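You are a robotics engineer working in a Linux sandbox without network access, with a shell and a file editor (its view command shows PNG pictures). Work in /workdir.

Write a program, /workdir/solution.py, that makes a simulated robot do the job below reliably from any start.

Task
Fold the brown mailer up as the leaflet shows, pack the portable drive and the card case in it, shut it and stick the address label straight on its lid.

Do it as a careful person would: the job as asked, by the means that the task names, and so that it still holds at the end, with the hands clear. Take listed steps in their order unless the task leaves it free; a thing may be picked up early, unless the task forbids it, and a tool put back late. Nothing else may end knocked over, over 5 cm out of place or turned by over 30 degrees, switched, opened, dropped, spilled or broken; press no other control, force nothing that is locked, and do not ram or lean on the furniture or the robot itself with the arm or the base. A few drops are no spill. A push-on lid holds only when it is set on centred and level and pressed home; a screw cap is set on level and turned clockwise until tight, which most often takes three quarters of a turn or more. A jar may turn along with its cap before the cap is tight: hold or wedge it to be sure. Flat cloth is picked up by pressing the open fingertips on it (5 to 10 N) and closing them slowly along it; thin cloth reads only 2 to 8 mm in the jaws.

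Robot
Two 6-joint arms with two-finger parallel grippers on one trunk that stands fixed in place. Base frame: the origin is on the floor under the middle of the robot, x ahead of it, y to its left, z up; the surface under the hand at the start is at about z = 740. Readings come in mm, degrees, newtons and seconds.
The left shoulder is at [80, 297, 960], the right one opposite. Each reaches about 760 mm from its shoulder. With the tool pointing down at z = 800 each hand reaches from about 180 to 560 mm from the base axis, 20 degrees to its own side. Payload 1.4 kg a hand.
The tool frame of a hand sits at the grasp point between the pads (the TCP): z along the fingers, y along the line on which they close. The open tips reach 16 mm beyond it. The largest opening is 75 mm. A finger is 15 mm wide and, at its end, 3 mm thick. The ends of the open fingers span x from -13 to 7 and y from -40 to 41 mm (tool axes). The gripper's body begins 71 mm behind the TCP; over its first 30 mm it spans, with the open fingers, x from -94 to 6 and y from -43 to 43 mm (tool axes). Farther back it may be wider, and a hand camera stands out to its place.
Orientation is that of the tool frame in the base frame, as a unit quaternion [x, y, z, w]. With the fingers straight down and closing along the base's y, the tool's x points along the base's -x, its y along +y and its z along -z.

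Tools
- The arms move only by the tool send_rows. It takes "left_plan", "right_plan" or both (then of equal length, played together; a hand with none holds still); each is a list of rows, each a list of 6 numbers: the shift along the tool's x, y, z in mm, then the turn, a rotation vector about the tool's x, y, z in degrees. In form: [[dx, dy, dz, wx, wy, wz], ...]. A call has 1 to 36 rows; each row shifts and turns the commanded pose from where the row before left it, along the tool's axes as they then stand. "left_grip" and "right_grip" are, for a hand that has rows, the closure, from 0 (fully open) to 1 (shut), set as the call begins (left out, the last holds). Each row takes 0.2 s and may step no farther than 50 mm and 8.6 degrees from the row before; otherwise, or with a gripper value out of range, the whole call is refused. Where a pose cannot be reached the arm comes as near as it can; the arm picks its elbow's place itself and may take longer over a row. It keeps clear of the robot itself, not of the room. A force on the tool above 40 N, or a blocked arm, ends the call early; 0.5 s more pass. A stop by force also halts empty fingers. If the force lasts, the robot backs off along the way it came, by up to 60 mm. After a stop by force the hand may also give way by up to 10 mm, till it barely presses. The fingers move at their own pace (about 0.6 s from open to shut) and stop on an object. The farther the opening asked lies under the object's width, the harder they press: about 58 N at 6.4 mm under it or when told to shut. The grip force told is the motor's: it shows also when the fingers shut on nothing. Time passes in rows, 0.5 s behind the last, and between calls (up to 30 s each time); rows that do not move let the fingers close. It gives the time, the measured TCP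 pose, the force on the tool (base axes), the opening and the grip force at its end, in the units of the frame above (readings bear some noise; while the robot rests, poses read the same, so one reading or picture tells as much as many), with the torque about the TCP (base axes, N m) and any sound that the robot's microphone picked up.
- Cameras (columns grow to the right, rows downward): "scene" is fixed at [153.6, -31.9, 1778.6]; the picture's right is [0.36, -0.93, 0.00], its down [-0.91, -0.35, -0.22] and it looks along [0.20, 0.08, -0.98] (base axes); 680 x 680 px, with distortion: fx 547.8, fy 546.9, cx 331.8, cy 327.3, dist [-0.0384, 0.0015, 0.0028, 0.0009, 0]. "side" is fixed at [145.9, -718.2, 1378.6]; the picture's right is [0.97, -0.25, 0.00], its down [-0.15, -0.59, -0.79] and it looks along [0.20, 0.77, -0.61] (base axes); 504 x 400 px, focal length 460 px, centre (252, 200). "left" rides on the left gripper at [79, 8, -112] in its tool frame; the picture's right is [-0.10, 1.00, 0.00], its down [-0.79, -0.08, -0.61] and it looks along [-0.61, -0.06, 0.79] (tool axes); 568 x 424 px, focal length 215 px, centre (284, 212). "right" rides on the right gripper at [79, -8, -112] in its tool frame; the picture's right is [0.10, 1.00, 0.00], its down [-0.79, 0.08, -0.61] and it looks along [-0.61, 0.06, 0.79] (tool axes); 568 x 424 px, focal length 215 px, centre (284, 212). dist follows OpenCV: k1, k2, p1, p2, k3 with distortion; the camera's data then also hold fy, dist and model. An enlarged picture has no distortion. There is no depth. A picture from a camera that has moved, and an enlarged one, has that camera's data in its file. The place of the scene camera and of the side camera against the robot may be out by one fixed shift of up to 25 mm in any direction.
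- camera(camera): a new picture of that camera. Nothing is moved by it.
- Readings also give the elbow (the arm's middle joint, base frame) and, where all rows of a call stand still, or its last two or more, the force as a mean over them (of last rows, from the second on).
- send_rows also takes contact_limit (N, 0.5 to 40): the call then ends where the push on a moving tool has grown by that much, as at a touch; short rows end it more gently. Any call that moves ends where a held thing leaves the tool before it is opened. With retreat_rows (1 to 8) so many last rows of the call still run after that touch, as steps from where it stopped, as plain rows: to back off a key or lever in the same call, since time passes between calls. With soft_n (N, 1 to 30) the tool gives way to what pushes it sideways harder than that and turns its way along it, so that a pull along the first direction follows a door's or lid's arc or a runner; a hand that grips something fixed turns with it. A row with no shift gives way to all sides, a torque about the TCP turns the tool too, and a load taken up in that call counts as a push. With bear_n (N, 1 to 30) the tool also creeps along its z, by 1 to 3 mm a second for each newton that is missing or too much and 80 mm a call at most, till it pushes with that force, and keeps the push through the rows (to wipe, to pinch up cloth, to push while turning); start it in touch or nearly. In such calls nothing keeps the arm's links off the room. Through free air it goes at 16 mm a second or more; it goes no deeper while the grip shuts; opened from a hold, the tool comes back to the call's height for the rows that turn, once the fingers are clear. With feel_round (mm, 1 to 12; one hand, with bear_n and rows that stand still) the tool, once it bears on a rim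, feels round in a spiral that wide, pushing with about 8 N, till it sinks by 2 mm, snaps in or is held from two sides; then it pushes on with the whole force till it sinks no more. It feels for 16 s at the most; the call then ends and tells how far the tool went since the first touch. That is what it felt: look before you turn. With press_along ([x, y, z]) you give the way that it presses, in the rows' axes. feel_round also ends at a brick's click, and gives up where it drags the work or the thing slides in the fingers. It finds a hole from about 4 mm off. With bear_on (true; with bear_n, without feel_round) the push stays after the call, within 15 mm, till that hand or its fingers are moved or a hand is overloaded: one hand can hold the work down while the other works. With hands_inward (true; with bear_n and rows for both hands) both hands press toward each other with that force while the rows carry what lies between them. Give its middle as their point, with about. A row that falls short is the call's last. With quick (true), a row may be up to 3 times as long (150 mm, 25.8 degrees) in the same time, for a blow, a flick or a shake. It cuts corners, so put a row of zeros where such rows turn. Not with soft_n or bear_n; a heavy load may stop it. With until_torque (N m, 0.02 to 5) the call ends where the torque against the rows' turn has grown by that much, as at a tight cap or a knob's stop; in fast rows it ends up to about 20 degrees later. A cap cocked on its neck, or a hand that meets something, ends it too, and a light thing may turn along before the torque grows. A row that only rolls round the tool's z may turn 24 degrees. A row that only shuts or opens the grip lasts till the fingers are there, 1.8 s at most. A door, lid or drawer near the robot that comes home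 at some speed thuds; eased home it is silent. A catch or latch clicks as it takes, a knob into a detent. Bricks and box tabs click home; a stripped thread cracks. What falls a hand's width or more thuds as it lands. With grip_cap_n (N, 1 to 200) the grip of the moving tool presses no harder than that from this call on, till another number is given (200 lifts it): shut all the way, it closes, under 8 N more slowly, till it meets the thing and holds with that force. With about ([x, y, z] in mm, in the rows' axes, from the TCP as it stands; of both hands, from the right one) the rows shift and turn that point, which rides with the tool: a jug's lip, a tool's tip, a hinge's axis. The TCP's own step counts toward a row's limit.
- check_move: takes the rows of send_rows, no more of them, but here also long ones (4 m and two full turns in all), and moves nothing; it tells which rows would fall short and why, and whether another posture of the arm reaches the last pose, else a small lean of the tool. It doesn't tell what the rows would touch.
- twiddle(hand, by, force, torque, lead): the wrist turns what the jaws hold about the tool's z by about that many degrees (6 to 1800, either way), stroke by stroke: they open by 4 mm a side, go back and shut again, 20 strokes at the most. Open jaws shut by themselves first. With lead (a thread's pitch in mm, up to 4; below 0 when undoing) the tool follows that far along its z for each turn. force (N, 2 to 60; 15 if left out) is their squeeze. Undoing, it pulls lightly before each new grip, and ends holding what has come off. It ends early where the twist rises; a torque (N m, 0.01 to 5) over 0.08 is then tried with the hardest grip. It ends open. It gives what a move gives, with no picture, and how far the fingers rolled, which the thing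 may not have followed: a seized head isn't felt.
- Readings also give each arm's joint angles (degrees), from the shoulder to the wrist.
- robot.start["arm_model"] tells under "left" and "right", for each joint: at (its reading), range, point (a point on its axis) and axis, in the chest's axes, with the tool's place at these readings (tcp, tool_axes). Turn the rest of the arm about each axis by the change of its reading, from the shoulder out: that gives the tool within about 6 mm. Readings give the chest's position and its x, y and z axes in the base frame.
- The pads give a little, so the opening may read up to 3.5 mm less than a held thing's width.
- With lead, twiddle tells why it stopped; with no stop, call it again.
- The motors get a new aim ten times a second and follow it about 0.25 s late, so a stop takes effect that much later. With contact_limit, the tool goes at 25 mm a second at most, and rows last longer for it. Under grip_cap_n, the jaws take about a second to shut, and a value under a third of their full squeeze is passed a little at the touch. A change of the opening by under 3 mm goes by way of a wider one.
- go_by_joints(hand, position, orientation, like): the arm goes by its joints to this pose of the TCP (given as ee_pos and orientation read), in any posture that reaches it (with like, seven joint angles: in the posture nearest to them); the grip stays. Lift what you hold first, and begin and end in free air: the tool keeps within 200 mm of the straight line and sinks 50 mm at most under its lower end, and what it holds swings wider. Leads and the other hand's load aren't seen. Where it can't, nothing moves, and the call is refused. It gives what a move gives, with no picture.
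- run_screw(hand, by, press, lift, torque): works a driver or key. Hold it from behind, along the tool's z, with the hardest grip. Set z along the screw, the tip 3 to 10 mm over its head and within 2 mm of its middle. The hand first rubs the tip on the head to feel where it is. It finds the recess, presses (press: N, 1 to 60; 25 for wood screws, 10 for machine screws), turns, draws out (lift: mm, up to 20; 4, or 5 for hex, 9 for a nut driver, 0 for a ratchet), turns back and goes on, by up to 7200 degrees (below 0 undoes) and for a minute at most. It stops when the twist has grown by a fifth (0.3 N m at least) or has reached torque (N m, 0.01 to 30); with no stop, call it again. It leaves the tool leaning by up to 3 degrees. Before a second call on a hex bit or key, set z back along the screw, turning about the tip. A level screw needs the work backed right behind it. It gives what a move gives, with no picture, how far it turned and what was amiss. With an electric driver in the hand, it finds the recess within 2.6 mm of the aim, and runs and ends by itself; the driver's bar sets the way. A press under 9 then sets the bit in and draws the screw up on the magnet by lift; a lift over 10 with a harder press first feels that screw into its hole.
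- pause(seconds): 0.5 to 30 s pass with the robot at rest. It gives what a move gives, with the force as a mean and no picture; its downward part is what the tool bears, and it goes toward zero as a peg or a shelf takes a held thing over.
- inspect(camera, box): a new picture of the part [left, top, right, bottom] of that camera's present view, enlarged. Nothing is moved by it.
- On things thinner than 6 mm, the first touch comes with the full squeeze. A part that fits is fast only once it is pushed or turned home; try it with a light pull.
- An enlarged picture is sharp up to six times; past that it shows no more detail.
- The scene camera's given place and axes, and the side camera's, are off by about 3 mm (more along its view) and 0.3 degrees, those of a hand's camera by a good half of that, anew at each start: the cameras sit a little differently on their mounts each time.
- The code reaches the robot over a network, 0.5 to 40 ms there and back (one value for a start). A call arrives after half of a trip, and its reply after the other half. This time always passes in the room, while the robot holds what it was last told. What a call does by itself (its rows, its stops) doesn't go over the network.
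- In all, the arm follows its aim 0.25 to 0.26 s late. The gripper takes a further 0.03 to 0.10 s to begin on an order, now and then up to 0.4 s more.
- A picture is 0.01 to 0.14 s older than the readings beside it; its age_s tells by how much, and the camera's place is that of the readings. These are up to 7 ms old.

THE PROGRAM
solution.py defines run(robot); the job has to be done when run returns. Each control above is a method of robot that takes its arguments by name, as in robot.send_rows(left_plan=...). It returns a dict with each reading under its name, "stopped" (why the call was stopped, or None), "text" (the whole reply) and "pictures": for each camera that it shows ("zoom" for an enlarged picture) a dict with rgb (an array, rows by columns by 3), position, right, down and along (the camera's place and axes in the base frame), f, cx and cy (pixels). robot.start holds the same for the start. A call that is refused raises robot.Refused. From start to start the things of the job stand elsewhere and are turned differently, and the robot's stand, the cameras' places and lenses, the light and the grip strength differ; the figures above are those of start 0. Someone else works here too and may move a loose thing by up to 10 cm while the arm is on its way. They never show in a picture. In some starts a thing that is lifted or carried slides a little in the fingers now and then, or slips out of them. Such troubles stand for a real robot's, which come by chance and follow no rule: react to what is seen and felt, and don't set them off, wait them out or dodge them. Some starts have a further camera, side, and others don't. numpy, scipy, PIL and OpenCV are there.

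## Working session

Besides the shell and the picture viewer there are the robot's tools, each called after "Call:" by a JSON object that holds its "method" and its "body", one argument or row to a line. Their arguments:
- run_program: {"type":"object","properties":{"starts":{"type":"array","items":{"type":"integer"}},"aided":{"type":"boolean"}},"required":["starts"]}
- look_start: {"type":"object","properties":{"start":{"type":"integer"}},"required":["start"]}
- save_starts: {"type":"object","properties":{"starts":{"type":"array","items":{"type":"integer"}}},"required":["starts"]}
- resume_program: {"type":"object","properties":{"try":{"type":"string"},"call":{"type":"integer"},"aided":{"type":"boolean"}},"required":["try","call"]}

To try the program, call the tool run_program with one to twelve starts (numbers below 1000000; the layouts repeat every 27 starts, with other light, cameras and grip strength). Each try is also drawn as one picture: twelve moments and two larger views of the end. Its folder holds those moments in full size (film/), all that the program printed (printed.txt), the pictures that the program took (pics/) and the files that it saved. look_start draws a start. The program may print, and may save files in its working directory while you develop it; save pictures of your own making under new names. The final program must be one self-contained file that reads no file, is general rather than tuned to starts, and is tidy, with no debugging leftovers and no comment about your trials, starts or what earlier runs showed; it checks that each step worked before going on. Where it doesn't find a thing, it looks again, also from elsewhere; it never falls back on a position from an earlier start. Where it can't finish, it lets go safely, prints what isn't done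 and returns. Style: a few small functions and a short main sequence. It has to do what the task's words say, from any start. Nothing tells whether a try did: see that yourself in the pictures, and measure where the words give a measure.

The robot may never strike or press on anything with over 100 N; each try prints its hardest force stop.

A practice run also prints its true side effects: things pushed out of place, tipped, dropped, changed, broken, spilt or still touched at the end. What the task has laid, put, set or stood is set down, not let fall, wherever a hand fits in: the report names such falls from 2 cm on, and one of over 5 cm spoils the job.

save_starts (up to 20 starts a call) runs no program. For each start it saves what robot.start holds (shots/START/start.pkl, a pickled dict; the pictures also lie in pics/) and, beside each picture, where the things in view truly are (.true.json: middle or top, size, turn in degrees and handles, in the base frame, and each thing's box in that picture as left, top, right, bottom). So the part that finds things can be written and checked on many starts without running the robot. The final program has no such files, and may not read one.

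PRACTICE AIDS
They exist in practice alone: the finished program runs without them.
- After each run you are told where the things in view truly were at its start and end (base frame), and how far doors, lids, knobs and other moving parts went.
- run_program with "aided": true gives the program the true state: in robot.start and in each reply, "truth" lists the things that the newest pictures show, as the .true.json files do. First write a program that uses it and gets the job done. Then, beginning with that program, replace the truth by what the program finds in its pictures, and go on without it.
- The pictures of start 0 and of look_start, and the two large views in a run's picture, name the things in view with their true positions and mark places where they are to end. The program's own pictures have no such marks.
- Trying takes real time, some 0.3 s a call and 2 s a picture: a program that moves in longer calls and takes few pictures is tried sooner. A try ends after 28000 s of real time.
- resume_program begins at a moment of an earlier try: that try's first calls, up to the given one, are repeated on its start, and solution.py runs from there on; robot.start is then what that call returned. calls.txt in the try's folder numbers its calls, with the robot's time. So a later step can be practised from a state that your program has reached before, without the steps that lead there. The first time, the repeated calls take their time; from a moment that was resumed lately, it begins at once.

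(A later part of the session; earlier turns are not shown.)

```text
truly, parts that move: brown mailer left wall top turns from 90 (shut) to 0 (open) degrees: 0 at the start, 0 to 90.6 on the way, 88 at the end; brown mailer left inner wall turns from 90 (shut) to 0 (open) degrees: 0 at the start, -0.1 to 136.6 on the way, 91.3 at the end; brown mailer left outer wall turns from 90 (shut) to 0 (open) degrees: 0 at the start, -0.1 to 90.4 on the way, 89.6 at the end; brown mailer left back ear turns from 90 (shut) to 0 (open) degrees: 0 at the start, -17.6 to 133 on the way, 89.6 at the end; brown mailer left front ear turns from 90 (shut) to 0 (open) degrees: -0 at the start, -20 to 135.8 on the way, 89.5 at the end; brown mailer right front ear turns from 90 (shut) to 0 (open) degrees: -0 at the start, -20 to 138.8 on the way, 89.5 at the end; brown mailer left lid wing turns from 90 (shut) to 0 (open) degrees: 0 at the start, -26.9 to 168.4 on the way, 100.7 at the end; brown mailer right outer wall turns from 90 (shut) to 0 (open) degrees: 0 at the start, -3.8 to 91.2 on the way, 89.6 at the end

start 296: the program ran to its end; ended at 1559 s after 1007 calls; force stops 0; side effects: none; picture: runs/096_start296/film.png
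truly, at the start (base frame, mm): brown mailer middle [270.0, -78.0, 741.0], turned -103.0 degrees; portable drive middle [247.0, 194.0, 749.0], turned -140.0 degrees; brown mailer inside top [274.0, -79.0, 743.0], turned -103.0 degrees; card case middle [506.0, 100.0, 748.0], turned -31.0 degrees; address label middle [460.0, -423.0, 815.0], turned -70.0 degrees; brown mailer right outer wall middle [241.0, -205.0, 741.0], turned to 0.0 degrees (shut 90.0, open 0.0); brown mailer right back ear middle [332.0, -218.0, 741.0], turned to 0.0 degrees (shut 90.0, open 0.0); brown mailer left wall top middle [307.0, 82.0, 741.0], turned to 0.0 degrees (shut 90.0, open 0.0); brown mailer left outer wall middle [299.0, 48.0, 741.0], turned to 0.0 degrees (shut 90.0, open 0.0); brown mailer left front ear middle [208.0, 62.0, 741.0], turned to -0.0 degrees (shut 90.0, open 0.0); brown mailer back wall middle [361.0, -99.0, 741.0], turned to -0.0 degrees (shut 90.0, open 0.0); brown mailer left inner wall middle [315.0, 116.0, 741.0], turned to 0.0 degrees (shut 90.0, open 0.0); brown mailer right wall top middle [233.0, -239.0, 741.0], turned to 0.0 degrees (shut 90.0, open 0.0); brown mailer right inner wall middle [225.0, -272.0, 741.0], turned to 0.0 degrees (shut 90.0, open 0.0); brown mailer right front ear middle [153.0, -177.0, 741.0], turned to -0.0 degrees (shut 90.0, open 0.0); brown mailer right lid wing middle [426.0, -227.0, 741.0], turned to 0.0 degrees (shut 90.0, open 0.0)
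truly, at the end (base frame, mm): brown mailer middle [491.0, -26.0, 741.0], turned -79.0 degrees; portable drive middle [501.0, -51.0, 752.0], turned 11.0 degrees; brown mailer inside top [495.0, -25.0, 743.0], turned -79.0 degrees; card case middle [489.0, 7.0, 751.0], turned 10.0 degrees; address label middle [499.0, -43.0, 804.0], turned -80.0 degrees; brown mailer right wall top middle [509.0, -119.0, 805.0], turned to 85.1 degrees (shut 90.0, open 0.0); brown mailer left wall top middle [473.0, 68.0, 805.0], turned to 77.6 degrees (shut 90.0, open 0.0); brown mailer right front ear middle [472.0, -126.0, 774.0], turned to 89.5 degrees (shut 90.0, open 0.0); brown mailer right outer wall middle [509.0, -123.0, 773.0], turned to 89.6 degrees (shut 90.0, open 0.0); brown mailer left outer wall middle [473.0, 71.0, 773.0], turned to 89.7 degrees (shut 90.0, open 0.0); brown mailer right inner wall middle [508.0, -116.0, 774.0], turned to 94.3 degrees (shut 90.0, open 0.0); brown mailer left back ear middle [506.0, 74.0, 771.0], turned to 89.6 degrees (shut 90.0, open 0.0); label feeder middle [496.0, -409.0, 777.0], turned -70.0 degrees; brown mailer left inner wall middle [474.0, 64.0, 775.0], turned to 101.6 degrees (shut 90.0, open 0.0); brown mailer right lid wing middle [507.0, -107.0, 779.0], turned to 101.6 degrees (shut 90.0, open 0.0); brown mailer left lid wing middle [476.0, 56.0, 779.0], turned to 100.2 degrees (shut 90.0, open 0.0)
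truly, parts that move: brown mailer right outer wall turns from 90 (shut) to 0 (open) degrees: 0 at the start, -1.4 to 92 on the way, 89.6 at the end; brown mailer right back ear turns from 90 (shut) to 0 (open) degrees: 0 at the start, -13.5 to 137.3 on the way, 89.6 at the end; brown mailer left wall top turns from 90 (shut) to 0 (open) degrees: 0 at the start, -5.1 to 80.2 on the way, 77.6 at the end; brown mailer left outer wall turns from 90 (shut) to 0 (open) degrees: 0 at the start, -0.1 to 90.4 on the way, 89.7 at the end; brown mailer left front ear turns from 90 (shut) to 0 (open) degrees: -0 at the start, -17.5 to 136.6 on the way, 89.5 at the end; brown mailer back wall turns from 90 (shut) to 0 (open) degrees: -0 at the start, -0.1 to 97.9 on the way, 91.2 at the end; brown mailer left inner wall turns from 90 (shut) to 0 (open) degrees: 0 at the start, 0 to 128.2 on the way, 101.6 at the end; brown mailer right wall top turns from 90 (shut) to 0 (open) degrees: 0 at the start, -2.9 to 87.7 on the way, 85.1 at the end

start 294: the program ran to its end; ended at 1539 s after 958 calls; force stops 0; side effects: none; picture: runs/096_start294/film.png
truly, at the start (base frame, mm): brown mailer middle [224.0, -161.0, 741.0], turned -90.0 degrees; portable drive middle [224.0, 128.0, 749.0], turned -130.0 degrees; brown mailer inside top [228.0, -161.0, 743.0], turned -90.0 degrees; card case middle [488.0, 110.0, 748.0], turned 178.0 degrees; address label middle [342.0, -538.0, 815.0], turned -62.0 degrees; brown mailer left back ear middle [315.0, -38.0, 741.0], turned to 0.0 degrees (shut 90.0, open 0.0); brown mailer left outer wall middle [223.0, -31.0, 741.0], turned to 0.0 degrees (shut 90.0, open 0.0); brown mailer left wall top middle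 [223.0, 4.0, 741.0], turned to 0.0 degrees (shut 90.0, open 0.0); brown mailer right back ear middle [317.0, -283.0, 741.0], turned to 0.0 degrees (shut 90.0, open 0.0); brown mailer left inner wall middle [223.0, 38.0, 741.0], turned to 0.0 degrees (shut 90.0, open 0.0); brown mailer right lid wing middle [410.0, -270.0, 741.0], turned to 0.0 degrees (shut 90.0, open 0.0); brown mailer right wall top middle [225.0, -326.0, 741.0], turned to 0.0 degrees (shut 90.0, open 0.0); brown mailer right inner wall middle [225.0, -360.0, 741.0], turned to 0.0 degrees (shut 90.0, open 0.0); brown mailer right outer wall middle [225.0, -291.0, 741.0], turned to 0.0 degrees (shut 90.0, open 0.0); brown mailer left lid wing middle [409.0, -49.0, 741.0], turned to 0.0 degrees (shut 90.0, open 0.0); brown mailer left front ear middle [132.0, -39.0, 741.0], turned to -0.0 degrees (shut 90.0, open 0.0)
truly, at the end (base frame, mm): brown mailer middle [491.0, -23.0, 741.0], turned -79.0 degrees; portable drive middle [503.0, -48.0, 752.0], turned 11.0 degrees; card case middle [488.0, 11.0, 751.0], turned -169.0 degrees; address label middle [500.0, -42.0, 804.0], turned -78.0 degrees; brown mailer left wall top middle [472.0, 70.0, 805.0], turned to 81.5 degrees (shut 90.0, open 0.0); brown mailer right wall top middle [510.0, -116.0, 805.0], turned to 77.5 degrees (shut 90.0, open 0.0); brown mailer right front ear middle [473.0, -124.0, 774.0], turned to 89.5 degrees (shut 90.0, open 0.0); leaflet middle [636.0, -178.0, 889.0], turned -91.0 degrees; brown mailer left outer wall middle [472.0, 73.0, 773.0], turned to 89.6 degrees (shut 90.0, open 0.0); brown mailer right outer wall middle [510.0, -120.0, 773.0], turned to 89.7 degrees (shut 90.0, open 0.0); brown mailer left back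 ear middle [505.0, 77.0, 771.0], turned to 89.6 degrees (shut 90.0, open 0.0); brown mailer left inner wall middle [473.0, 66.0, 774.0], turned to 97.8 degrees (shut 90.0, open 0.0); brown mailer right inner wall middle [509.0, -113.0, 775.0], turned to 101.7 degrees (shut 90.0, open 0.0); brown mailer left lid wing middle [475.0, 58.0, 779.0], turned to 100.2 degrees (shut 90.0, open 0.0); brown mailer right lid wing middle [508.0, -104.0, 779.0], turned to 100.5 degrees (shut 90.0, open 0.0); brown mailer left front ear middle [436.0, 63.0, 774.0], turned to 89.5 degrees (shut 90.0, open 0.0)
truly, parts that move: brown mailer left back ear turns from 90 (shut) to 0 (open) degrees: 0 at the start, -14 to 132.4 on the way, 89.6 at the end; brown mailer left outer wall turns from 90 (shut) to 0 (open) degrees: 0 at the start, -0.1 to 90.4 on the way, 89.6 at the end; brown mailer left wall top turns from 90 (shut) to 0 (open) degrees: 0 at the start, 0 to 84.4 on the way, 81.5 at the end; brown mailer right back ear turns from 90 (shut) to 0 (open) degrees: 0 at the start, -14 to 134.6 on the way, 89.6 at the end; brown mailer left inner wall turns from 90 (shut) to 0 (open) degrees: 0 at the start, -0.1 to 135.8 on the way, 97.8 at the end; brown mailer right lid wing turns from 90 (shut) to 0 (open) degrees: 0 at the start, 0 to 170.1 on the way, 100.5 at the end; brown mailer right wall top turns from 90 (shut) to 0 (open) degrees: 0 at the start, -0.2 to 80.8 on the way, 77.5 at the end; brown mailer right inner wall turns from 90 (shut) to 0 (open) degrees: 0 at the start, 0 to 128 on the way, 101.7 at the end
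Backing off, as stopped in row 11 (left hand): the held thing left the tool; the commanded pose is now the measured one.

start 277: the program ran to its end; ended at 1545 s after 1004 calls; force stops 0; side effects: none; picture: runs/096_start277/film.png
truly, at the start (base frame, mm): brown mailer middle [273.0, -30.0, 741.0], turned -56.0 degrees; portable drive middle [301.0, 253.0, 749.0], turned -35.0 degrees; brown mailer inside top [277.0, -28.0, 743.0], turned -56.0 degrees; card case middle [461.0, 330.0, 748.0], turned -52.0 degrees; address label middle [419.0, -412.0, 815.0], turned -104.0 degrees; brown mailer right outer wall middle [345.0, -138.0, 741.0], turned to 0.0 degrees (shut 90.0, open 0.0); brown mailer right wall top middle [364.0, -167.0, 741.0], turned to 0.0 degrees (shut 90.0, open 0.0); brown mailer right front ear middle [265.0, -183.0, 741.0], turned to -0.0 degrees (shut 90.0, open 0.0); brown mailer right back ear middle [417.0, -81.0, 741.0], turned to 0.0 degrees (shut 90.0, open 0.0); brown mailer right inner wall middle [383.0, -196.0, 741.0], turned to 0.0 degrees (shut 90.0, open 0.0); brown mailer front wall middle [196.0, -81.0, 741.0], turned to 0.0 degrees (shut 90.0, open 0.0); brown mailer back wall middle [351.0, 22.0, 741.0], turned to -0.0 degrees (shut 90.0, open 0.0); brown mailer left back ear middle [282.0, 123.0, 741.0], turned to 0.0 degrees (shut 90.0, open 0.0); brown mailer left lid wing middle [367.0, 165.0, 741.0], turned to 0.0 degrees (shut 90.0, open 0.0); brown mailer left outer wall middle [201.0, 79.0, 741.0], turned to 0.0 degrees (shut 90.0, open 0.0); brown mailer lid middle [427.0, 72.0, 741.0], turned to -0.0 degrees (shut 90.0, open 0.0)
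truly, at the end (base frame, mm): brown mailer middle [495.0, -20.0, 741.0], turned -78.0 degrees; portable drive middle [506.0, -43.0, 752.0], turned 11.0 degrees; brown mailer inside top [499.0, -19.0, 743.0], turned -78.0 degrees; card case middle [490.0, 16.0, 751.0], turned 11.0 degrees; address label middle [499.0, -41.0, 804.0], turned -79.0 degrees; brown mailer right wall top middle [515.0, -113.0, 805.0], turned to 79.7 degrees (shut 90.0, open 0.0); brown mailer left wall top middle [476.0, 73.0, 805.0], turned to 89.5 degrees (shut 90.0, open 0.0); brown mailer right front ear middle [479.0, -121.0, 774.0], turned to 89.5 degrees (shut 90.0, open 0.0); brown mailer left outer wall middle [475.0, 77.0, 773.0], turned to 89.6 degrees (shut 90.0, open 0.0); brown mailer right outer wall middle [516.0, -116.0, 773.0], turned to 89.6 degrees (shut 90.0, open 0.0); brown mailer left back ear middle [508.0, 80.0, 771.0], turned to 89.6 degrees (shut 90.0, open 0.0); brown mailer right inner wall middle [514.0, -109.0, 775.0], turned to 99.5 degrees (shut 90.0, open 0.0); brown mailer left inner wall middle [477.0, 70.0, 774.0], turned to 89.8 degrees (shut 90.0, open 0.0); brown mailer right lid wing middle [513.0, -101.0, 779.0], turned to 100.3 degrees (shut 90.0, open 0.0); brown mailer left lid wing middle [479.0, 61.0, 779.0], turned to 100.1 degrees (shut 90.0, open 0.0); brown mailer left front ear middle [440.0, 66.0, 774.0], turned to 89.5 degrees (shut 90.0, open 0.0)
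truly, parts that move: brown mailer right outer wall turns from 90 (shut) to 0 (open) degrees: 0 at the start, -4.4 to 91.5 on the way, 89.6 at the end; brown mailer right wall top turns from 90 (shut) to 0 (open) degrees: 0 at the start, -2.7 to 81.1 on the way, 79.7 at the end; brown mailer right front ear turns from 90 (shut) to 0 (open) degrees: -0 at the start, -27.9 to 136.7 on the way, 89.5 at the end; brown mailer right back ear turns from 90 (shut) to 0 (open) degrees: 0 at the start, -19.5 to 134.5 on the way, 89.6 at the end; brown mailer right inner wall turns from 90 (shut) to 0 (open) degrees: 0 at the start, 0 to 120.1 on the way, 99.5 at the end; brown mailer front wall turns from 90 (shut) to 0 (open) degrees: 0 at the start, 0 to 146.9 on the way, 84.6 at the end; brown mailer back wall turns from 90 (shut) to 0 (open) degrees: -0 at the start, -0.3 to 98.6 on the way, 91.2 at the end; brown mailer left back ear turns from 90 (shut) to 0 (open) degrees: 0 at the start, -18.3 to 136.2 on the way, 89.6 at the end

start 276: the program ran to its end; ended at 1527 s after 1008 calls; force stops 0; side effects: none; picture: runs/096_start276/film.png
truly, at the start (base frame, mm): brown mailer middle [291.0, -68.0, 741.0], turned -83.0 degrees; portable drive middle [287.0, 225.0, 749.0], turned 56.0 degrees; brown mailer inside top [295.0, -67.0, 743.0], turned -83.0 degrees; card case middle [484.0, 177.0, 748.0], turned -31.0 degrees; address label middle [428.0, -402.0, 815.0], turned -70.0 degrees; brown mailer left wall top middle [271.0, 96.0, 741.0], turned to 0.0 degrees (shut 90.0, open 0.0); brown mailer left outer wall middle [275.0, 61.0, 741.0], turned to 0.0 degrees (shut 90.0, open 0.0); brown mailer left back ear middle [367.0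, 65.0, 741.0], turned to 0.0 degrees (shut 90.0, open 0.0); brown mailer left inner wall middle [267.0, 130.0, 741.0], turned to 0.0 degrees (shut 90.0, open 0.0); brown mailer left front ear middle [185.0, 42.0, 741.0], turned to -0.0 degrees (shut 90.0, open 0.0); brown mailer left lid wing middle [462.0, 64.0, 741.0], turned to 0.0 degrees (shut 90.0, open 0.0); brown mailer right outer wall middle [307.0, -197.0, 741.0], turned to 0.0 degrees (shut 90.0, open 0.0); brown mailer back wall middle [384.0, -57.0, 741.0], turned to -0.0 degrees (shut 90.0, open 0.0); brown mailer right wall top middle [311.0, -232.0, 741.0], turned to 0.0 degrees (shut 90.0, open 0.0); brown mailer right front ear middle [215.0, -201.0, 741.0], turned to -0.0 degrees (shut 90.0, open 0.0); brown mailer right back ear middle [397.0, -178.0, 741.0], turned to 0.0 degrees (shut 90.0, open 0.0)
truly, at the end (base frame, mm): brown mailer middle [492.0, -26.0, 741.0], turned -79.0 degrees; portable drive middle [506.0, -47.0, 752.0], turned 11.0 degrees; brown mailer inside top [496.0, -26.0, 743.0], turned -79.0 degrees; card case middle [489.0, 9.0, 751.0], turned 10.0 degrees; address label middle [499.0, -47.0, 805.0], turned -81.0 degrees; label feeder middle [464.0, -389.0, 777.0], turned -70.0 degrees; brown mailer left wall top middle [474.0, 67.0, 805.0], turned to 81.1 degrees (shut 90.0, open 0.0); brown mailer right wall top middle [510.0, -120.0, 805.0], turned to 81.9 degrees (shut 90.0, open 0.0); brown mailer right front ear middle [474.0, -127.0, 774.0], turned to 89.5 degrees (shut 90.0, open 0.0); brown mailer left outer wall middle [473.0, 70.0, 773.0], turned to 89.6 degrees (shut 90.0, open 0.0); brown mailer right outer wall middle [511.0, -123.0, 773.0], turned to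 89.6 degrees (shut 90.0, open 0.0); brown mailer left back ear middle [507.0, 73.0, 771.0], turned to 89.6 degrees (shut 90.0, open 0.0); brown mailer left inner wall middle [475.0, 63.0, 775.0], turned to 98.2 degrees (shut 90.0, open 0.0); brown mailer right inner wall middle [510.0, -116.0, 774.0], turned to 97.4 degrees (shut 90.0, open 0.0); brown mailer left lid wing middle [476.0, 55.0, 779.0], turned to 101.1 degrees (shut 90.0, open 0.0); brown mailer right lid wing middle [508.0, -107.0, 779.0], turned to 101.2 degrees (shut 90.0, open 0.0)
truly, parts that move: brown mailer left wall top turns from 90 (shut) to 0 (open) degrees: 0 at the start, -0.7 to 89.9 on the way, 81.1 at the end; brown mailer left outer wall turns from 90 (shut) to 0 (open) degrees: 0 at the start, -0.1 to 90.4 on the way, 89.6 at the end; brown mailer left back ear turns from 90 (shut) to 0 (open) degrees: 0 at the start, -17.1 to 133.8 on the way, 89.6 at the end; brown mailer left inner wall turns from 90 (shut) to 0 (open) degrees: 0 at the start, -0.1 to 111.1 on the way, 98.2 at the end; brown mailer left front ear turns from 90 (shut) to 0 (open) degrees: -0 at the start, -21.2 to 137 on the way, 89.5 at the end; brown mailer left lid wing turns from 90 (shut) to 0 (open) degrees: 0 at the start, -27.2 to 168.8 on the way, 101.1 at the end; brown mailer right outer wall turns from 90 (shut) to 0 (open) degrees: 0 at the start, -1.2 to 91.6 on the way, 89.6 at the end; brown mailer back wall turns from 90 (shut) to 0 (open) degrees: -0 at the start, -0.1 to 98.7 on the way, 91.2 at the end

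start 293: the program ran to its end; ended at 1492 s after 954 calls; force stops 0; side effects: none; picture: runs/096_start293/film.png
truly, at the start (base frame, mm): brown mailer middle [363.0, -161.0, 741.0], turned -87.0 degrees; portable drive middle [282.0, 264.0, 749.0], turned 84.0 degrees; brown mailer inside top [367.0, -160.0, 743.0], turned -87.0 degrees; card case middle [442.0, 268.0, 748.0], turned -168.0 degrees; address label middle [477.0, -413.0, 815.0], turned -85.0 degrees; brown mailer left inner wall middle [354.0, 38.0, 741.0], turned to 0.0 degrees (shut 90.0, open 0.0); brown mailer left front ear middle [266.0, -43.0, 741.0], turned to -0.0 degrees (shut 90.0, open 0.0); brown mailer left wall top middle [356.0, 4.0, 741.0], turned to 0.0 degrees (shut 90.0, open 0.0); brown mailer left outer wall middle [357.0, -31.0, 741.0], turned to 0.0 degrees (shut 90.0, open 0.0); brown mailer front wall middle [271.0, -165.0, 741.0], turned to 0.0 degrees (shut 90.0, open 0.0); brown mailer right front ear middle [278.0, -287.0, 741.0], turned to -0.0 degrees (shut 90.0, open 0.0); brown mailer right outer wall middle [369.0, -290.0, 741.0], turned to 0.0 degrees (shut 90.0, open 0.0); brown mailer right wall top middle [371.0, -325.0, 741.0], turned to 0.0 degrees (shut 90.0, open 0.0); brown mailer left back ear middle [449.0, -34.0, 741.0], turned to 0.0 degrees (shut 90.0, open 0.0); brown mailer back wall middle [457.0, -156.0, 741.0], turned to -0.0 degrees (shut 90.0, open 0.0); brown mailer right back ear middle [461.0, -279.0, 741.0], turned to 0.0 degrees (shut 90.0, open 0.0)
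truly, at the end (base frame, mm): brown mailer middle [492.0, -24.0, 741.0], turned -79.0 degrees; portable drive middle [504.0, -50.0, 752.0], turned 14.0 degrees; brown mailer inside top [496.0, -23.0, 743.0], turned -79.0 degrees; card case middle [490.0, 10.0, 751.0], turned -169.0 degrees; address label middle [501.0, -46.0, 805.0], turned -80.0 degrees; brown mailer left wall top middle [474.0, 69.0, 805.0], turned to 79.4 degrees (shut 90.0, open 0.0); brown mailer right wall top middle [510.0, -118.0, 805.0], turned to 81.9 degrees (shut 90.0, open 0.0); brown mailer right front ear middle [474.0, -125.0, 774.0], turned to 89.5 degrees (shut 90.0, open 0.0); brown mailer left outer wall middle [473.0, 72.0, 773.0], turned to 89.7 degrees (shut 90.0, open 0.0); brown mailer right outer wall middle [511.0, -121.0, 773.0], turned to 89.6 degrees (shut 90.0, open 0.0); brown mailer left back ear middle [506.0, 76.0, 771.0], turned to 89.6 degrees (shut 90.0, open 0.0); brown mailer left inner wall middle [474.0, 66.0, 775.0], turned to 99.9 degrees (shut 90.0, open 0.0); label feeder middle [515.0, -410.0, 777.0], turned -85.0 degrees; brown mailer right inner wall middle [510.0, -114.0, 774.0], turned to 97.4 degrees (shut 90.0, open 0.0); brown mailer left lid wing middle [476.0, 57.0, 779.0], turned to 100.9 degrees (shut 90.0, open 0.0); brown mailer left front ear middle [437.0, 62.0, 774.0], turned to 89.5 degrees (shut 90.0, open 0.0)
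truly, parts that move: brown mailer left inner wall turns from 90 (shut) to 0 (open) degrees: 0 at the start, -0.1 to 110.7 on the way, 99.9 at the end; brown mailer left front ear turns from 90 (shut) to 0 (open) degrees: -0 at the start, -21.1 to 137.9 on the way, 89.5 at the end; brown mailer left wall top turns from 90 (shut) to 0 (open) degrees: 0 at the start, -0.7 to 89.9 on the way, 79.4 at the end; brown mailer left outer wall turns from 90 (shut) to 0 (open) degrees: 0 at the start, -0.1 to 90.4 on the way, 89.7 at the end; brown mailer front wall turns from 90 (shut) to 0 (open) degrees: 0 at the start, 0 to 143.9 on the way, 84.3 at the end; brown mailer right front ear turns from 90 (shut) to 0 (open) degrees: -0 at the start, -21.1 to 138.1 on the way, 89.5 at the end; brown mailer right outer wall turns from 90 (shut) to 0 (open) degrees: 0 at the start, -2.2 to 91.4 on the way, 89.6 at the end; brown mailer right wall top turns from 90 (shut) to 0 (open) degrees: 0 at the start, -2.5 to 84 on the way, 81.9 at the end

start 271: the program ran to its end; ended at 1550 s after 989 calls; force stops 0; side effects: none; picture: runs/096_start271/film.png
truly, at the start (base frame, mm): brown mailer middle [344.0, -11.0, 741.0], turned -120.0 degrees; portable drive middle [437.0, 258.0, 749.0], turned 163.0 degrees; brown mailer inside top [347.0, -13.0, 743.0], turned -120.0 degrees; card case middle [556.0, 289.0, 748.0], turned 151.0 degrees; address label middle [480.0, -385.0, 815.0], turned -72.0 degrees; brown mailer right outer wall middle [278.0, -123.0, 741.0], turned to 0.0 degrees (shut 90.0, open 0.0); brown mailer right wall top middle [261.0, -153.0, 741.0], turned to 0.0 degrees (shut 90.0, open 0.0); brown mailer left front ear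 middle [326.0, 141.0, 741.0], turned to -0.0 degrees (shut 90.0, open 0.0); brown mailer right back ear middle [361.0, -163.0, 741.0], turned to 0.0 degrees (shut 90.0, open 0.0); brown mailer right inner wall middle [243.0, -183.0, 741.0], turned to 0.0 degrees (shut 90.0, open 0.0); brown mailer right front ear middle [203.0, -70.0, 741.0], turned to -0.0 degrees (shut 90.0, open 0.0); brown mailer front wall middle [264.0, 36.0, 741.0], turned to 0.0 degrees (shut 90.0, open 0.0); brown mailer left outer wall middle [409.0, 102.0, 741.0], turned to 0.0 degrees (shut 90.0, open 0.0); brown mailer left wall top middle [427.0, 132.0, 741.0], turned to 0.0 degrees (shut 90.0, open 0.0); brown mailer back wall middle [424.0, -58.0, 741.0], turned to -0.0 degrees (shut 90.0, open 0.0); brown mailer left inner wall middle [444.0, 161.0, 741.0], turned to 0.0 degrees (shut 90.0, open 0.0)
truly, at the end (base frame, mm): brown mailer middle [492.0, -27.0, 741.0], turned -79.0 degrees; brown mailer inside top [496.0, -26.0, 743.0], turned -79.0 degrees; card case middle [488.0, 6.0, 751.0], turned -170.0 degrees; address label middle [495.0, -46.0, 804.0], turned -80.0 degrees; label feeder middle [516.0, -374.0, 777.0], turned -72.0 degrees; brown mailer left wall top middle [473.0, 66.0, 805.0], turned to 84.2 degrees (shut 90.0, open 0.0); brown mailer right wall top middle [511.0, -120.0, 805.0], turned to 79.1 degrees (shut 90.0, open 0.0); brown mailer right front ear middle [474.0, -128.0, 774.0], turned to 89.5 degrees (shut 90.0, open 0.0); brown mailer left outer wall middle [472.0, 69.0, 773.0], turned to 89.6 degrees (shut 90.0, open 0.0); brown mailer right outer wall middle [511.0, -124.0, 773.0], turned to 89.7 degrees (shut 90.0, open 0.0); brown mailer left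 back ear middle [506.0, 73.0, 771.0], turned to 89.6 degrees (shut 90.0, open 0.0); brown mailer left inner wall middle [474.0, 62.0, 774.0], turned to 95.1 degrees (shut 90.0, open 0.0); brown mailer right inner wall middle [510.0, -117.0, 775.0], turned to 100.1 degrees (shut 90.0, open 0.0); brown mailer left lid wing middle [476.0, 54.0, 779.0], turned to 100.4 degrees (shut 90.0, open 0.0); brown mailer right lid wing middle [508.0, -107.0, 779.0], turned to 102.9 degrees (shut 90.0, open 0.0); brown mailer left front ear middle [436.0, 59.0, 774.0], turned to 89.5 degrees (shut 90.0, open 0.0)
truly, parts that move: brown mailer right outer wall turns from 90 (shut) to 0 (open) degrees: 0 at the start, -0.4 to 91.3 on the way, 89.7 at the end; brown mailer right wall top turns from 90 (shut) to 0 (open) degrees: 0 at the start, -0.2 to 81 on the way, 79.1 at the end; brown mailer left front ear turns from 90 (shut) to 0 (open) degrees: -0 at the start, -24.2 to 136.1 on the way, 89.5 at the end; brown mailer right back ear turns from 90 (shut) to 0 (open) degrees: 0 at the start, -13.8 to 136.4 on the way, 89.6 at the end; brown mailer right inner wall turns from 90 (shut) to 0 (open) degrees: 0 at the start, -0.1 to 121.8 on the way, 100.1 at the end; brown mailer right front ear turns from 90 (shut) to 0 (open) degrees: -0 at the start, -24.2 to 136.7 on the way, 89.5 at the end; brown mailer front wall turns from 90 (shut) to 0 (open) degrees: 0 at the start, 0 to 145.1 on the way, 84.1 at the end; brown mailer left outer wall turns from 90 (shut) to 0 (open) degrees: 0 at the start, -0.1 to 90.4 on the way, 89.6 at the end

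start 274: the program ran to its end; ended at 1600 s after 1043 calls; force stops 0; side effects: none; picture: runs/096_start274/film.png
truly, at the start (base frame, mm): brown mailer middle [378.0, -70.0, 741.0], turned -84.0 degrees; portable drive middle [368.0, 294.0, 749.0], turned -139.0 degrees; brown mailer inside top [382.0, -70.0, 743.0], turned -84.0 degrees; card case middle [547.0, 204.0, 748.0], turned -45.0 degrees; address label middle [530.0, -338.0, 815.0], turned -78.0 degrees; brown mailer left inner wall middle [358.0, 128.0, 741.0], turned to 0.0 degrees (shut 90.0, open 0.0); brown mailer left wall top middle [362.0, 94.0, 741.0], turned to 0.0 degrees (shut 90.0, open 0.0); brown mailer left outer wall middle [365.0, 59.0, 741.0], turned to 0.0 degrees (shut 90.0, open 0.0); brown mailer left front ear middle [275.0, 43.0, 741.0], turned to -0.0 degrees (shut 90.0, open 0.0); brown mailer left back ear middle [457.0, 61.0, 741.0], turned to 0.0 degrees (shut 90.0, open 0.0); purple receipt tray middle [335.0, -630.0, 757.0], turned 0.0 degrees; brown mailer front wall middle [286.0, -79.0, 741.0], turned to 0.0 degrees (shut 90.0, open 0.0); brown mailer back wall middle [471.0, -61.0, 741.0], turned to -0.0 degrees (shut 90.0, open 0.0); brown mailer left lid wing middle [552.0, 58.0, 741.0], turned to 0.0 degrees (shut 90.0, open 0.0); brown mailer right inner wall middle [398.0, -268.0, 741.0], turned to 0.0 degrees (shut 90.0, open 0.0); brown mailer right front ear middle [299.0, -201.0, 741.0], turned to -0.0 degrees (shut 90.0, open 0.0)
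truly, at the end (base frame, mm): brown mailer middle [491.0, -24.0, 741.0], turned -79.0 degrees; portable drive middle [502.0, -48.0, 752.0], turned -168.0 degrees; brown mailer inside top [495.0, -24.0, 743.0], turned -79.0 degrees; card case middle [487.0, 9.0, 751.0], turned 11.0 degrees; address label middle [497.0, -39.0, 804.0], turned -79.0 degrees; label feeder middle [567.0, -331.0, 777.0], turned -78.0 degrees; brown mailer right wall top middle [509.0, -118.0, 805.0], turned to 87.3 degrees (shut 90.0, open 0.0); brown mailer left wall top middle [472.0, 69.0, 805.0], turned to 86.4 degrees (shut 90.0, open 0.0); brown mailer right front ear middle [473.0, -125.0, 774.0], turned to 89.5 degrees (shut 90.0, open 0.0); brown mailer right outer wall middle [510.0, -121.0, 773.0], turned to 89.6 degrees (shut 90.0, open 0.0); brown mailer left outer wall middle [472.0, 72.0, 773.0], turned to 89.6 degrees (shut 90.0, open 0.0); brown mailer right inner wall middle [508.0, -114.0, 774.0], turned to 92.0 degrees (shut 90.0, open 0.0); brown mailer left back ear middle [505.0, 75.0, 771.0], turned to 89.6 degrees (shut 90.0, open 0.0); brown mailer left inner wall middle [473.0, 65.0, 774.0], turned to 92.9 degrees (shut 90.0, open 0.0); brown mailer right lid wing middle [507.0, -105.0, 779.0], turned to 101.4 degrees (shut 90.0, open 0.0); brown mailer left lid wing middle [475.0, 56.0, 779.0], turned to 101.7 degrees (shut 90.0, open 0.0)
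truly, parts that move: brown mailer left inner wall turns from 90 (shut) to 0 (open) degrees: 0 at the start, -0.1 to 110.9 on the way, 92.9 at the end; brown mailer left wall top turns from 90 (shut) to 0 (open) degrees: 0 at the start, -1.6 to 90.8 on the way, 86.4 at the end; brown mailer left outer wall turns from 90 (shut) to 0 (open) degrees: 0 at the start, -0.1 to 90.4 on the way, 89.6 at the end; brown mailer left front ear turns from 90 (shut) to 0 (open) degrees: -0 at the start, -16.9 to 135.4 on the way, 89.5 at the end; brown mailer left back ear turns from 90 (shut) to 0 (open) degrees: 0 at the start, -13.4 to 135.9 on the way, 89.6 at the end; brown mailer front wall turns from 90 (shut) to 0 (open) degrees: 0 at the start, 0 to 142.4 on the way, 84.3 at the end; brown mailer back wall turns from 90 (shut) to 0 (open) degrees: -0 at the start, -0.3 to 96.3 on the way, 91.1 at the end; brown mailer left lid wing turns from 90 (shut) to 0 (open) degrees: 0 at the start, -25.8 to 169.7 on the way, 101.7 at the end

start 287: the program ran to its end; ended at 1774 s after 1086 calls; force stops 0; side effects: none; picture: runs/096_start287/film.png
truly, at the start (base frame, mm): brown mailer middle [377.0, -102.0, 741.0], turned -80.0 degrees; portable drive middle [297.0, 257.0, 749.0], turned 34.0 degrees; brown mailer inside top [381.0, -101.0, 743.0], turned -80.0 degrees; card case middle [523.0, 148.0, 748.0], turned 61.0 degrees; address label middle [476.0, -432.0, 815.0], turned -92.0 degrees; brown mailer right front ear middle [309.0, -239.0, 741.0], turned to -0.0 degrees (shut 90.0, open 0.0); brown mailer left front ear middle [265.0, 2.0, 741.0], turned to -0.0 degrees (shut 90.0, open 0.0); brown mailer right outer wall middle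 [400.0, -230.0, 741.0], turned to 0.0 degrees (shut 90.0, open 0.0); brown mailer right wall top middle [406.0, -264.0, 741.0], turned to 0.0 degrees (shut 90.0, open 0.0); brown mailer left wall top middle [347.0, 60.0, 741.0], turned to 0.0 degrees (shut 90.0, open 0.0); brown mailer left outer wall middle [354.0, 26.0, 741.0], turned to 0.0 degrees (shut 90.0, open 0.0); brown mailer left inner wall middle [341.0, 94.0, 741.0], turned to 0.0 degrees (shut 90.0, open 0.0); brown mailer right inner wall middle [413.0, -298.0, 741.0], turned to 0.0 degrees (shut 90.0, open 0.0); brown mailer front wall middle [286.0, -119.0, 741.0], turned to 0.0 degrees (shut 90.0, open 0.0); brown mailer right back ear middle [489.0, -206.0, 741.0], turned to 0.0 degrees (shut 90.0, open 0.0); brown mailer left back ear middle [445.0, 35.0, 741.0], turned to 0.0 degrees (shut 90.0, open 0.0)
truly, at the end (base frame, mm): brown mailer middle [492.0, -30.0, 741.0], turned -80.0 degrees; portable drive middle [505.0, -52.0, 752.0], turned 12.0 degrees; brown mailer inside top [496.0, -30.0, 743.0], turned -80.0 degrees; card case middle [490.0, 3.0, 751.0], turned 10.0 degrees; address label middle [498.0, -49.0, 804.0], turned -82.0 degrees; brown mailer right wall top middle [509.0, -124.0, 805.0], turned to 78.2 degrees (shut 90.0, open 0.0); brown mailer left wall top middle [474.0, 63.0, 805.0], turned to 82.8 degrees (shut 90.0, open 0.0); brown mailer right front ear middle [472.0, -131.0, 774.0], turned to 89.5 degrees (shut 90.0, open 0.0); brown mailer right outer wall middle [509.0, -127.0, 773.0], turned to 89.7 degrees (shut 90.0, open 0.0); brown mailer left outer wall middle [474.0, 66.0, 773.0], turned to 89.6 degrees (shut 90.0, open 0.0); brown mailer right inner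 wall middle [508.0, -120.0, 775.0], turned to 101.1 degrees (shut 90.0, open 0.0); brown mailer right lid wing middle [507.0, -112.0, 779.0], turned to 100.5 degrees (shut 90.0, open 0.0); brown mailer left back ear middle [507.0, 69.0, 771.0], turned to 89.6 degrees (shut 90.0, open 0.0); brown mailer left inner wall middle [475.0, 59.0, 774.0], turned to 96.5 degrees (shut 90.0, open 0.0); brown mailer left front ear middle [438.0, 56.0, 774.0], turned to 89.5 degrees (shut 90.0, open 0.0); brown mailer left lid wing middle [477.0, 51.0, 779.0], turned to 101.5 degrees (shut 90.0, open 0.0)
truly, parts that move: brown mailer right front ear turns from 90 (shut) to 0 (open) degrees: -0 at the start, -13.3 to 137.8 on the way, 89.5 at the end; brown mailer left front ear turns from 90 (shut) to 0 (open) degrees: -0 at the start, -13.3 to 140.1 on the way, 89.5 at the end; brown mailer right outer wall turns from 90 (shut) to 0 (open) degrees: 0 at the start, -2.3 to 91.5 on the way, 89.7 at the end; brown mailer right wall top turns from 90 (shut) to 0 (open) degrees: 0 at the start, -4.9 to 80.5 on the way, 78.2 at the end; brown mailer left wall top turns from 90 (shut) to 0 (open) degrees: 0 at the start, -4.9 to 84.5 on the way, 82.8 at the end; brown mailer left outer wall turns from 90 (shut) to 0 (open) degrees: 0 at the start, -0.7 to 90.4 on the way, 89.6 at the end; brown mailer left inner wall turns from 90 (shut) to 0 (open) degrees: 0 at the start, 0 to 135 on the way, 96.5 at the end; brown mailer right inner wall turns from 90 (shut) to 0 (open) degrees: 0 at the start, 0 to 124.2 on the way, 101.1 at the end

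start 290: the program ran to its end; ended at 1573 s after 1039 calls; force stops 0; side effects: none; picture: runs/096_start290/film.png
truly, at the start (base frame, mm): brown mailer middle [412.0, -22.0, 741.0], turned -77.0 degrees; portable drive middle [405.0, 276.0, 749.0], turned 18.0 degrees; brown mailer inside top [416.0, -21.0, 743.0], turned -77.0 degrees; card case middle [615.0, 345.0, 748.0], turned -71.0 degrees; address label middle [522.0, -383.0, 815.0], turned -91.0 degrees; brown mailer front wall middle [322.0, -43.0, 741.0], turned to 0.0 degrees (shut 90.0, open 0.0); brown mailer left inner wall middle [367.0, 172.0, 741.0], turned to 0.0 degrees (shut 90.0, open 0.0); brown mailer left wall top middle [375.0, 139.0, 741.0], turned to 0.0 degrees (shut 90.0, open 0.0); brown mailer right front ear middle [351.0, -162.0, 741.0], turned to -0.0 degrees (shut 90.0, open 0.0); brown mailer left outer wall middle [383.0, 105.0, 741.0], turned to 0.0 degrees (shut 90.0, open 0.0); brown mailer left back ear middle [474.0, 118.0, 741.0], turned to 0.0 degrees (shut 90.0, open 0.0); brown mailer right outer wall middle [442.0, -148.0, 741.0], turned to 0.0 degrees (shut 90.0, open 0.0); brown mailer left front ear middle [295.0, 76.0, 741.0], turned to -0.0 degrees (shut 90.0, open 0.0); brown mailer right wall top middle [450.0, -182.0, 741.0], turned to 0.0 degrees (shut 90.0, open 0.0); brown mailer right inner wall middle [458.0, -216.0, 741.0], turned to 0.0 degrees (shut 90.0, open 0.0); brown mailer back wall middle [503.0, -1.0, 741.0], turned to -0.0 degrees (shut 90.0, open 0.0)
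truly, at the end (base frame, mm): brown mailer middle [494.0, -26.0, 741.0], turned -79.0 degrees; portable drive middle [507.0, -51.0, 752.0], turned 11.0 degrees; brown mailer inside top [498.0, -25.0, 743.0], turned -79.0 degrees; card case middle [494.0, 4.0, 751.0], turned 7.0 degrees; address label middle [503.0, -45.0, 804.0], turned -80.0 degrees; brown mailer left wall top middle [476.0, 67.0, 805.0], turned to 80.6 degrees (shut 90.0, open 0.0); brown mailer right wall top middle [512.0, -120.0, 805.0], turned to 81.5 degrees (shut 90.0, open 0.0); brown mailer right front ear middle [475.0, -127.0, 774.0], turned to 89.5 degrees (shut 90.0, open 0.0); brown mailer left outer wall middle [475.0, 71.0, 773.0], turned to 89.6 degrees (shut 90.0, open 0.0); brown mailer right outer wall middle [513.0, -123.0, 773.0], turned to 89.6 degrees (shut 90.0, open 0.0); label feeder middle [560.0, -384.0, 777.0], turned -91.0 degrees; brown mailer left back ear middle [509.0, 74.0, 771.0], turned to 89.6 degrees (shut 90.0, open 0.0); brown mailer right inner wall middle [511.0, -116.0, 774.0], turned to 97.8 degrees (shut 90.0, open 0.0); brown mailer left inner wall middle [477.0, 64.0, 775.0], turned to 98.6 degrees (shut 90.0, open 0.0); brown mailer right lid wing middle [510.0, -107.0, 779.0], turned to 101.3 degrees (shut 90.0, open 0.0); brown mailer left lid wing middle [479.0, 55.0, 779.0], turned to 102.2 degrees (shut 90.0, open 0.0)
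truly, parts that move: brown mailer front wall turns from 90 (shut) to 0 (open) degrees: 0 at the start, 0 to 146 on the way, 84.1 at the end; brown mailer left inner wall turns from 90 (shut) to 0 (open) degrees: 0 at the start, -0.1 to 110.2 on the way, 98.6 at the end; brown mailer left wall top turns from 90 (shut) to 0 (open) degrees: 0 at the start, -1 to 89.8 on the way, 80.6 at the end; brown mailer right front ear turns from 90 (shut) to 0 (open) degrees: -0 at the start, -26.8 to 135.9 on the way, 89.5 at the end; brown mailer left outer wall turns from 90 (shut) to 0 (open) degrees: 0 at the start, -0.1 to 90.4 on the way, 89.6 at the end; brown mailer left back ear turns from 90 (shut) to 0 (open) degrees: 0 at the start, -13.3 to 137.4 on the way, 89.6 at the end; brown mailer right outer wall turns from 90 (shut) to 0 (open) degrees: 0 at the start, -0.9 to 91.5 on the way, 89.6 at the end; brown mailer left front ear turns from 90 (shut) to 0 (open) degrees: -0 at the start, -26.8 to 137.5 on the way, 89.5 at the end
```

```bash
cd /workdir && cmp solution.py final_096.py && python3 ends.py 96 && for d in runs/096_start*; do echo "$d: $(cat $d/printed.txt | tr '\n' '|')"; done; grep -il "thud" runs/096_start*/calls.txt; grep -n -i "left the tool" runs/096_start*/calls.txt | cut -c1-260
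```

```text
runs/096_start271: 
runs/096_start274: 
runs/096_start276: 
runs/096_start277: 
runs/096_start283: 
runs/096_start286: 
runs/096_start287: 
runs/096_start290: 
runs/096_start292: 
runs/096_start293: 
runs/096_start294: Backing off, as stopped in row 11 (left hand): the held thing left the tool; the commanded pose is now the measured one.|
runs/096_start296: 
```

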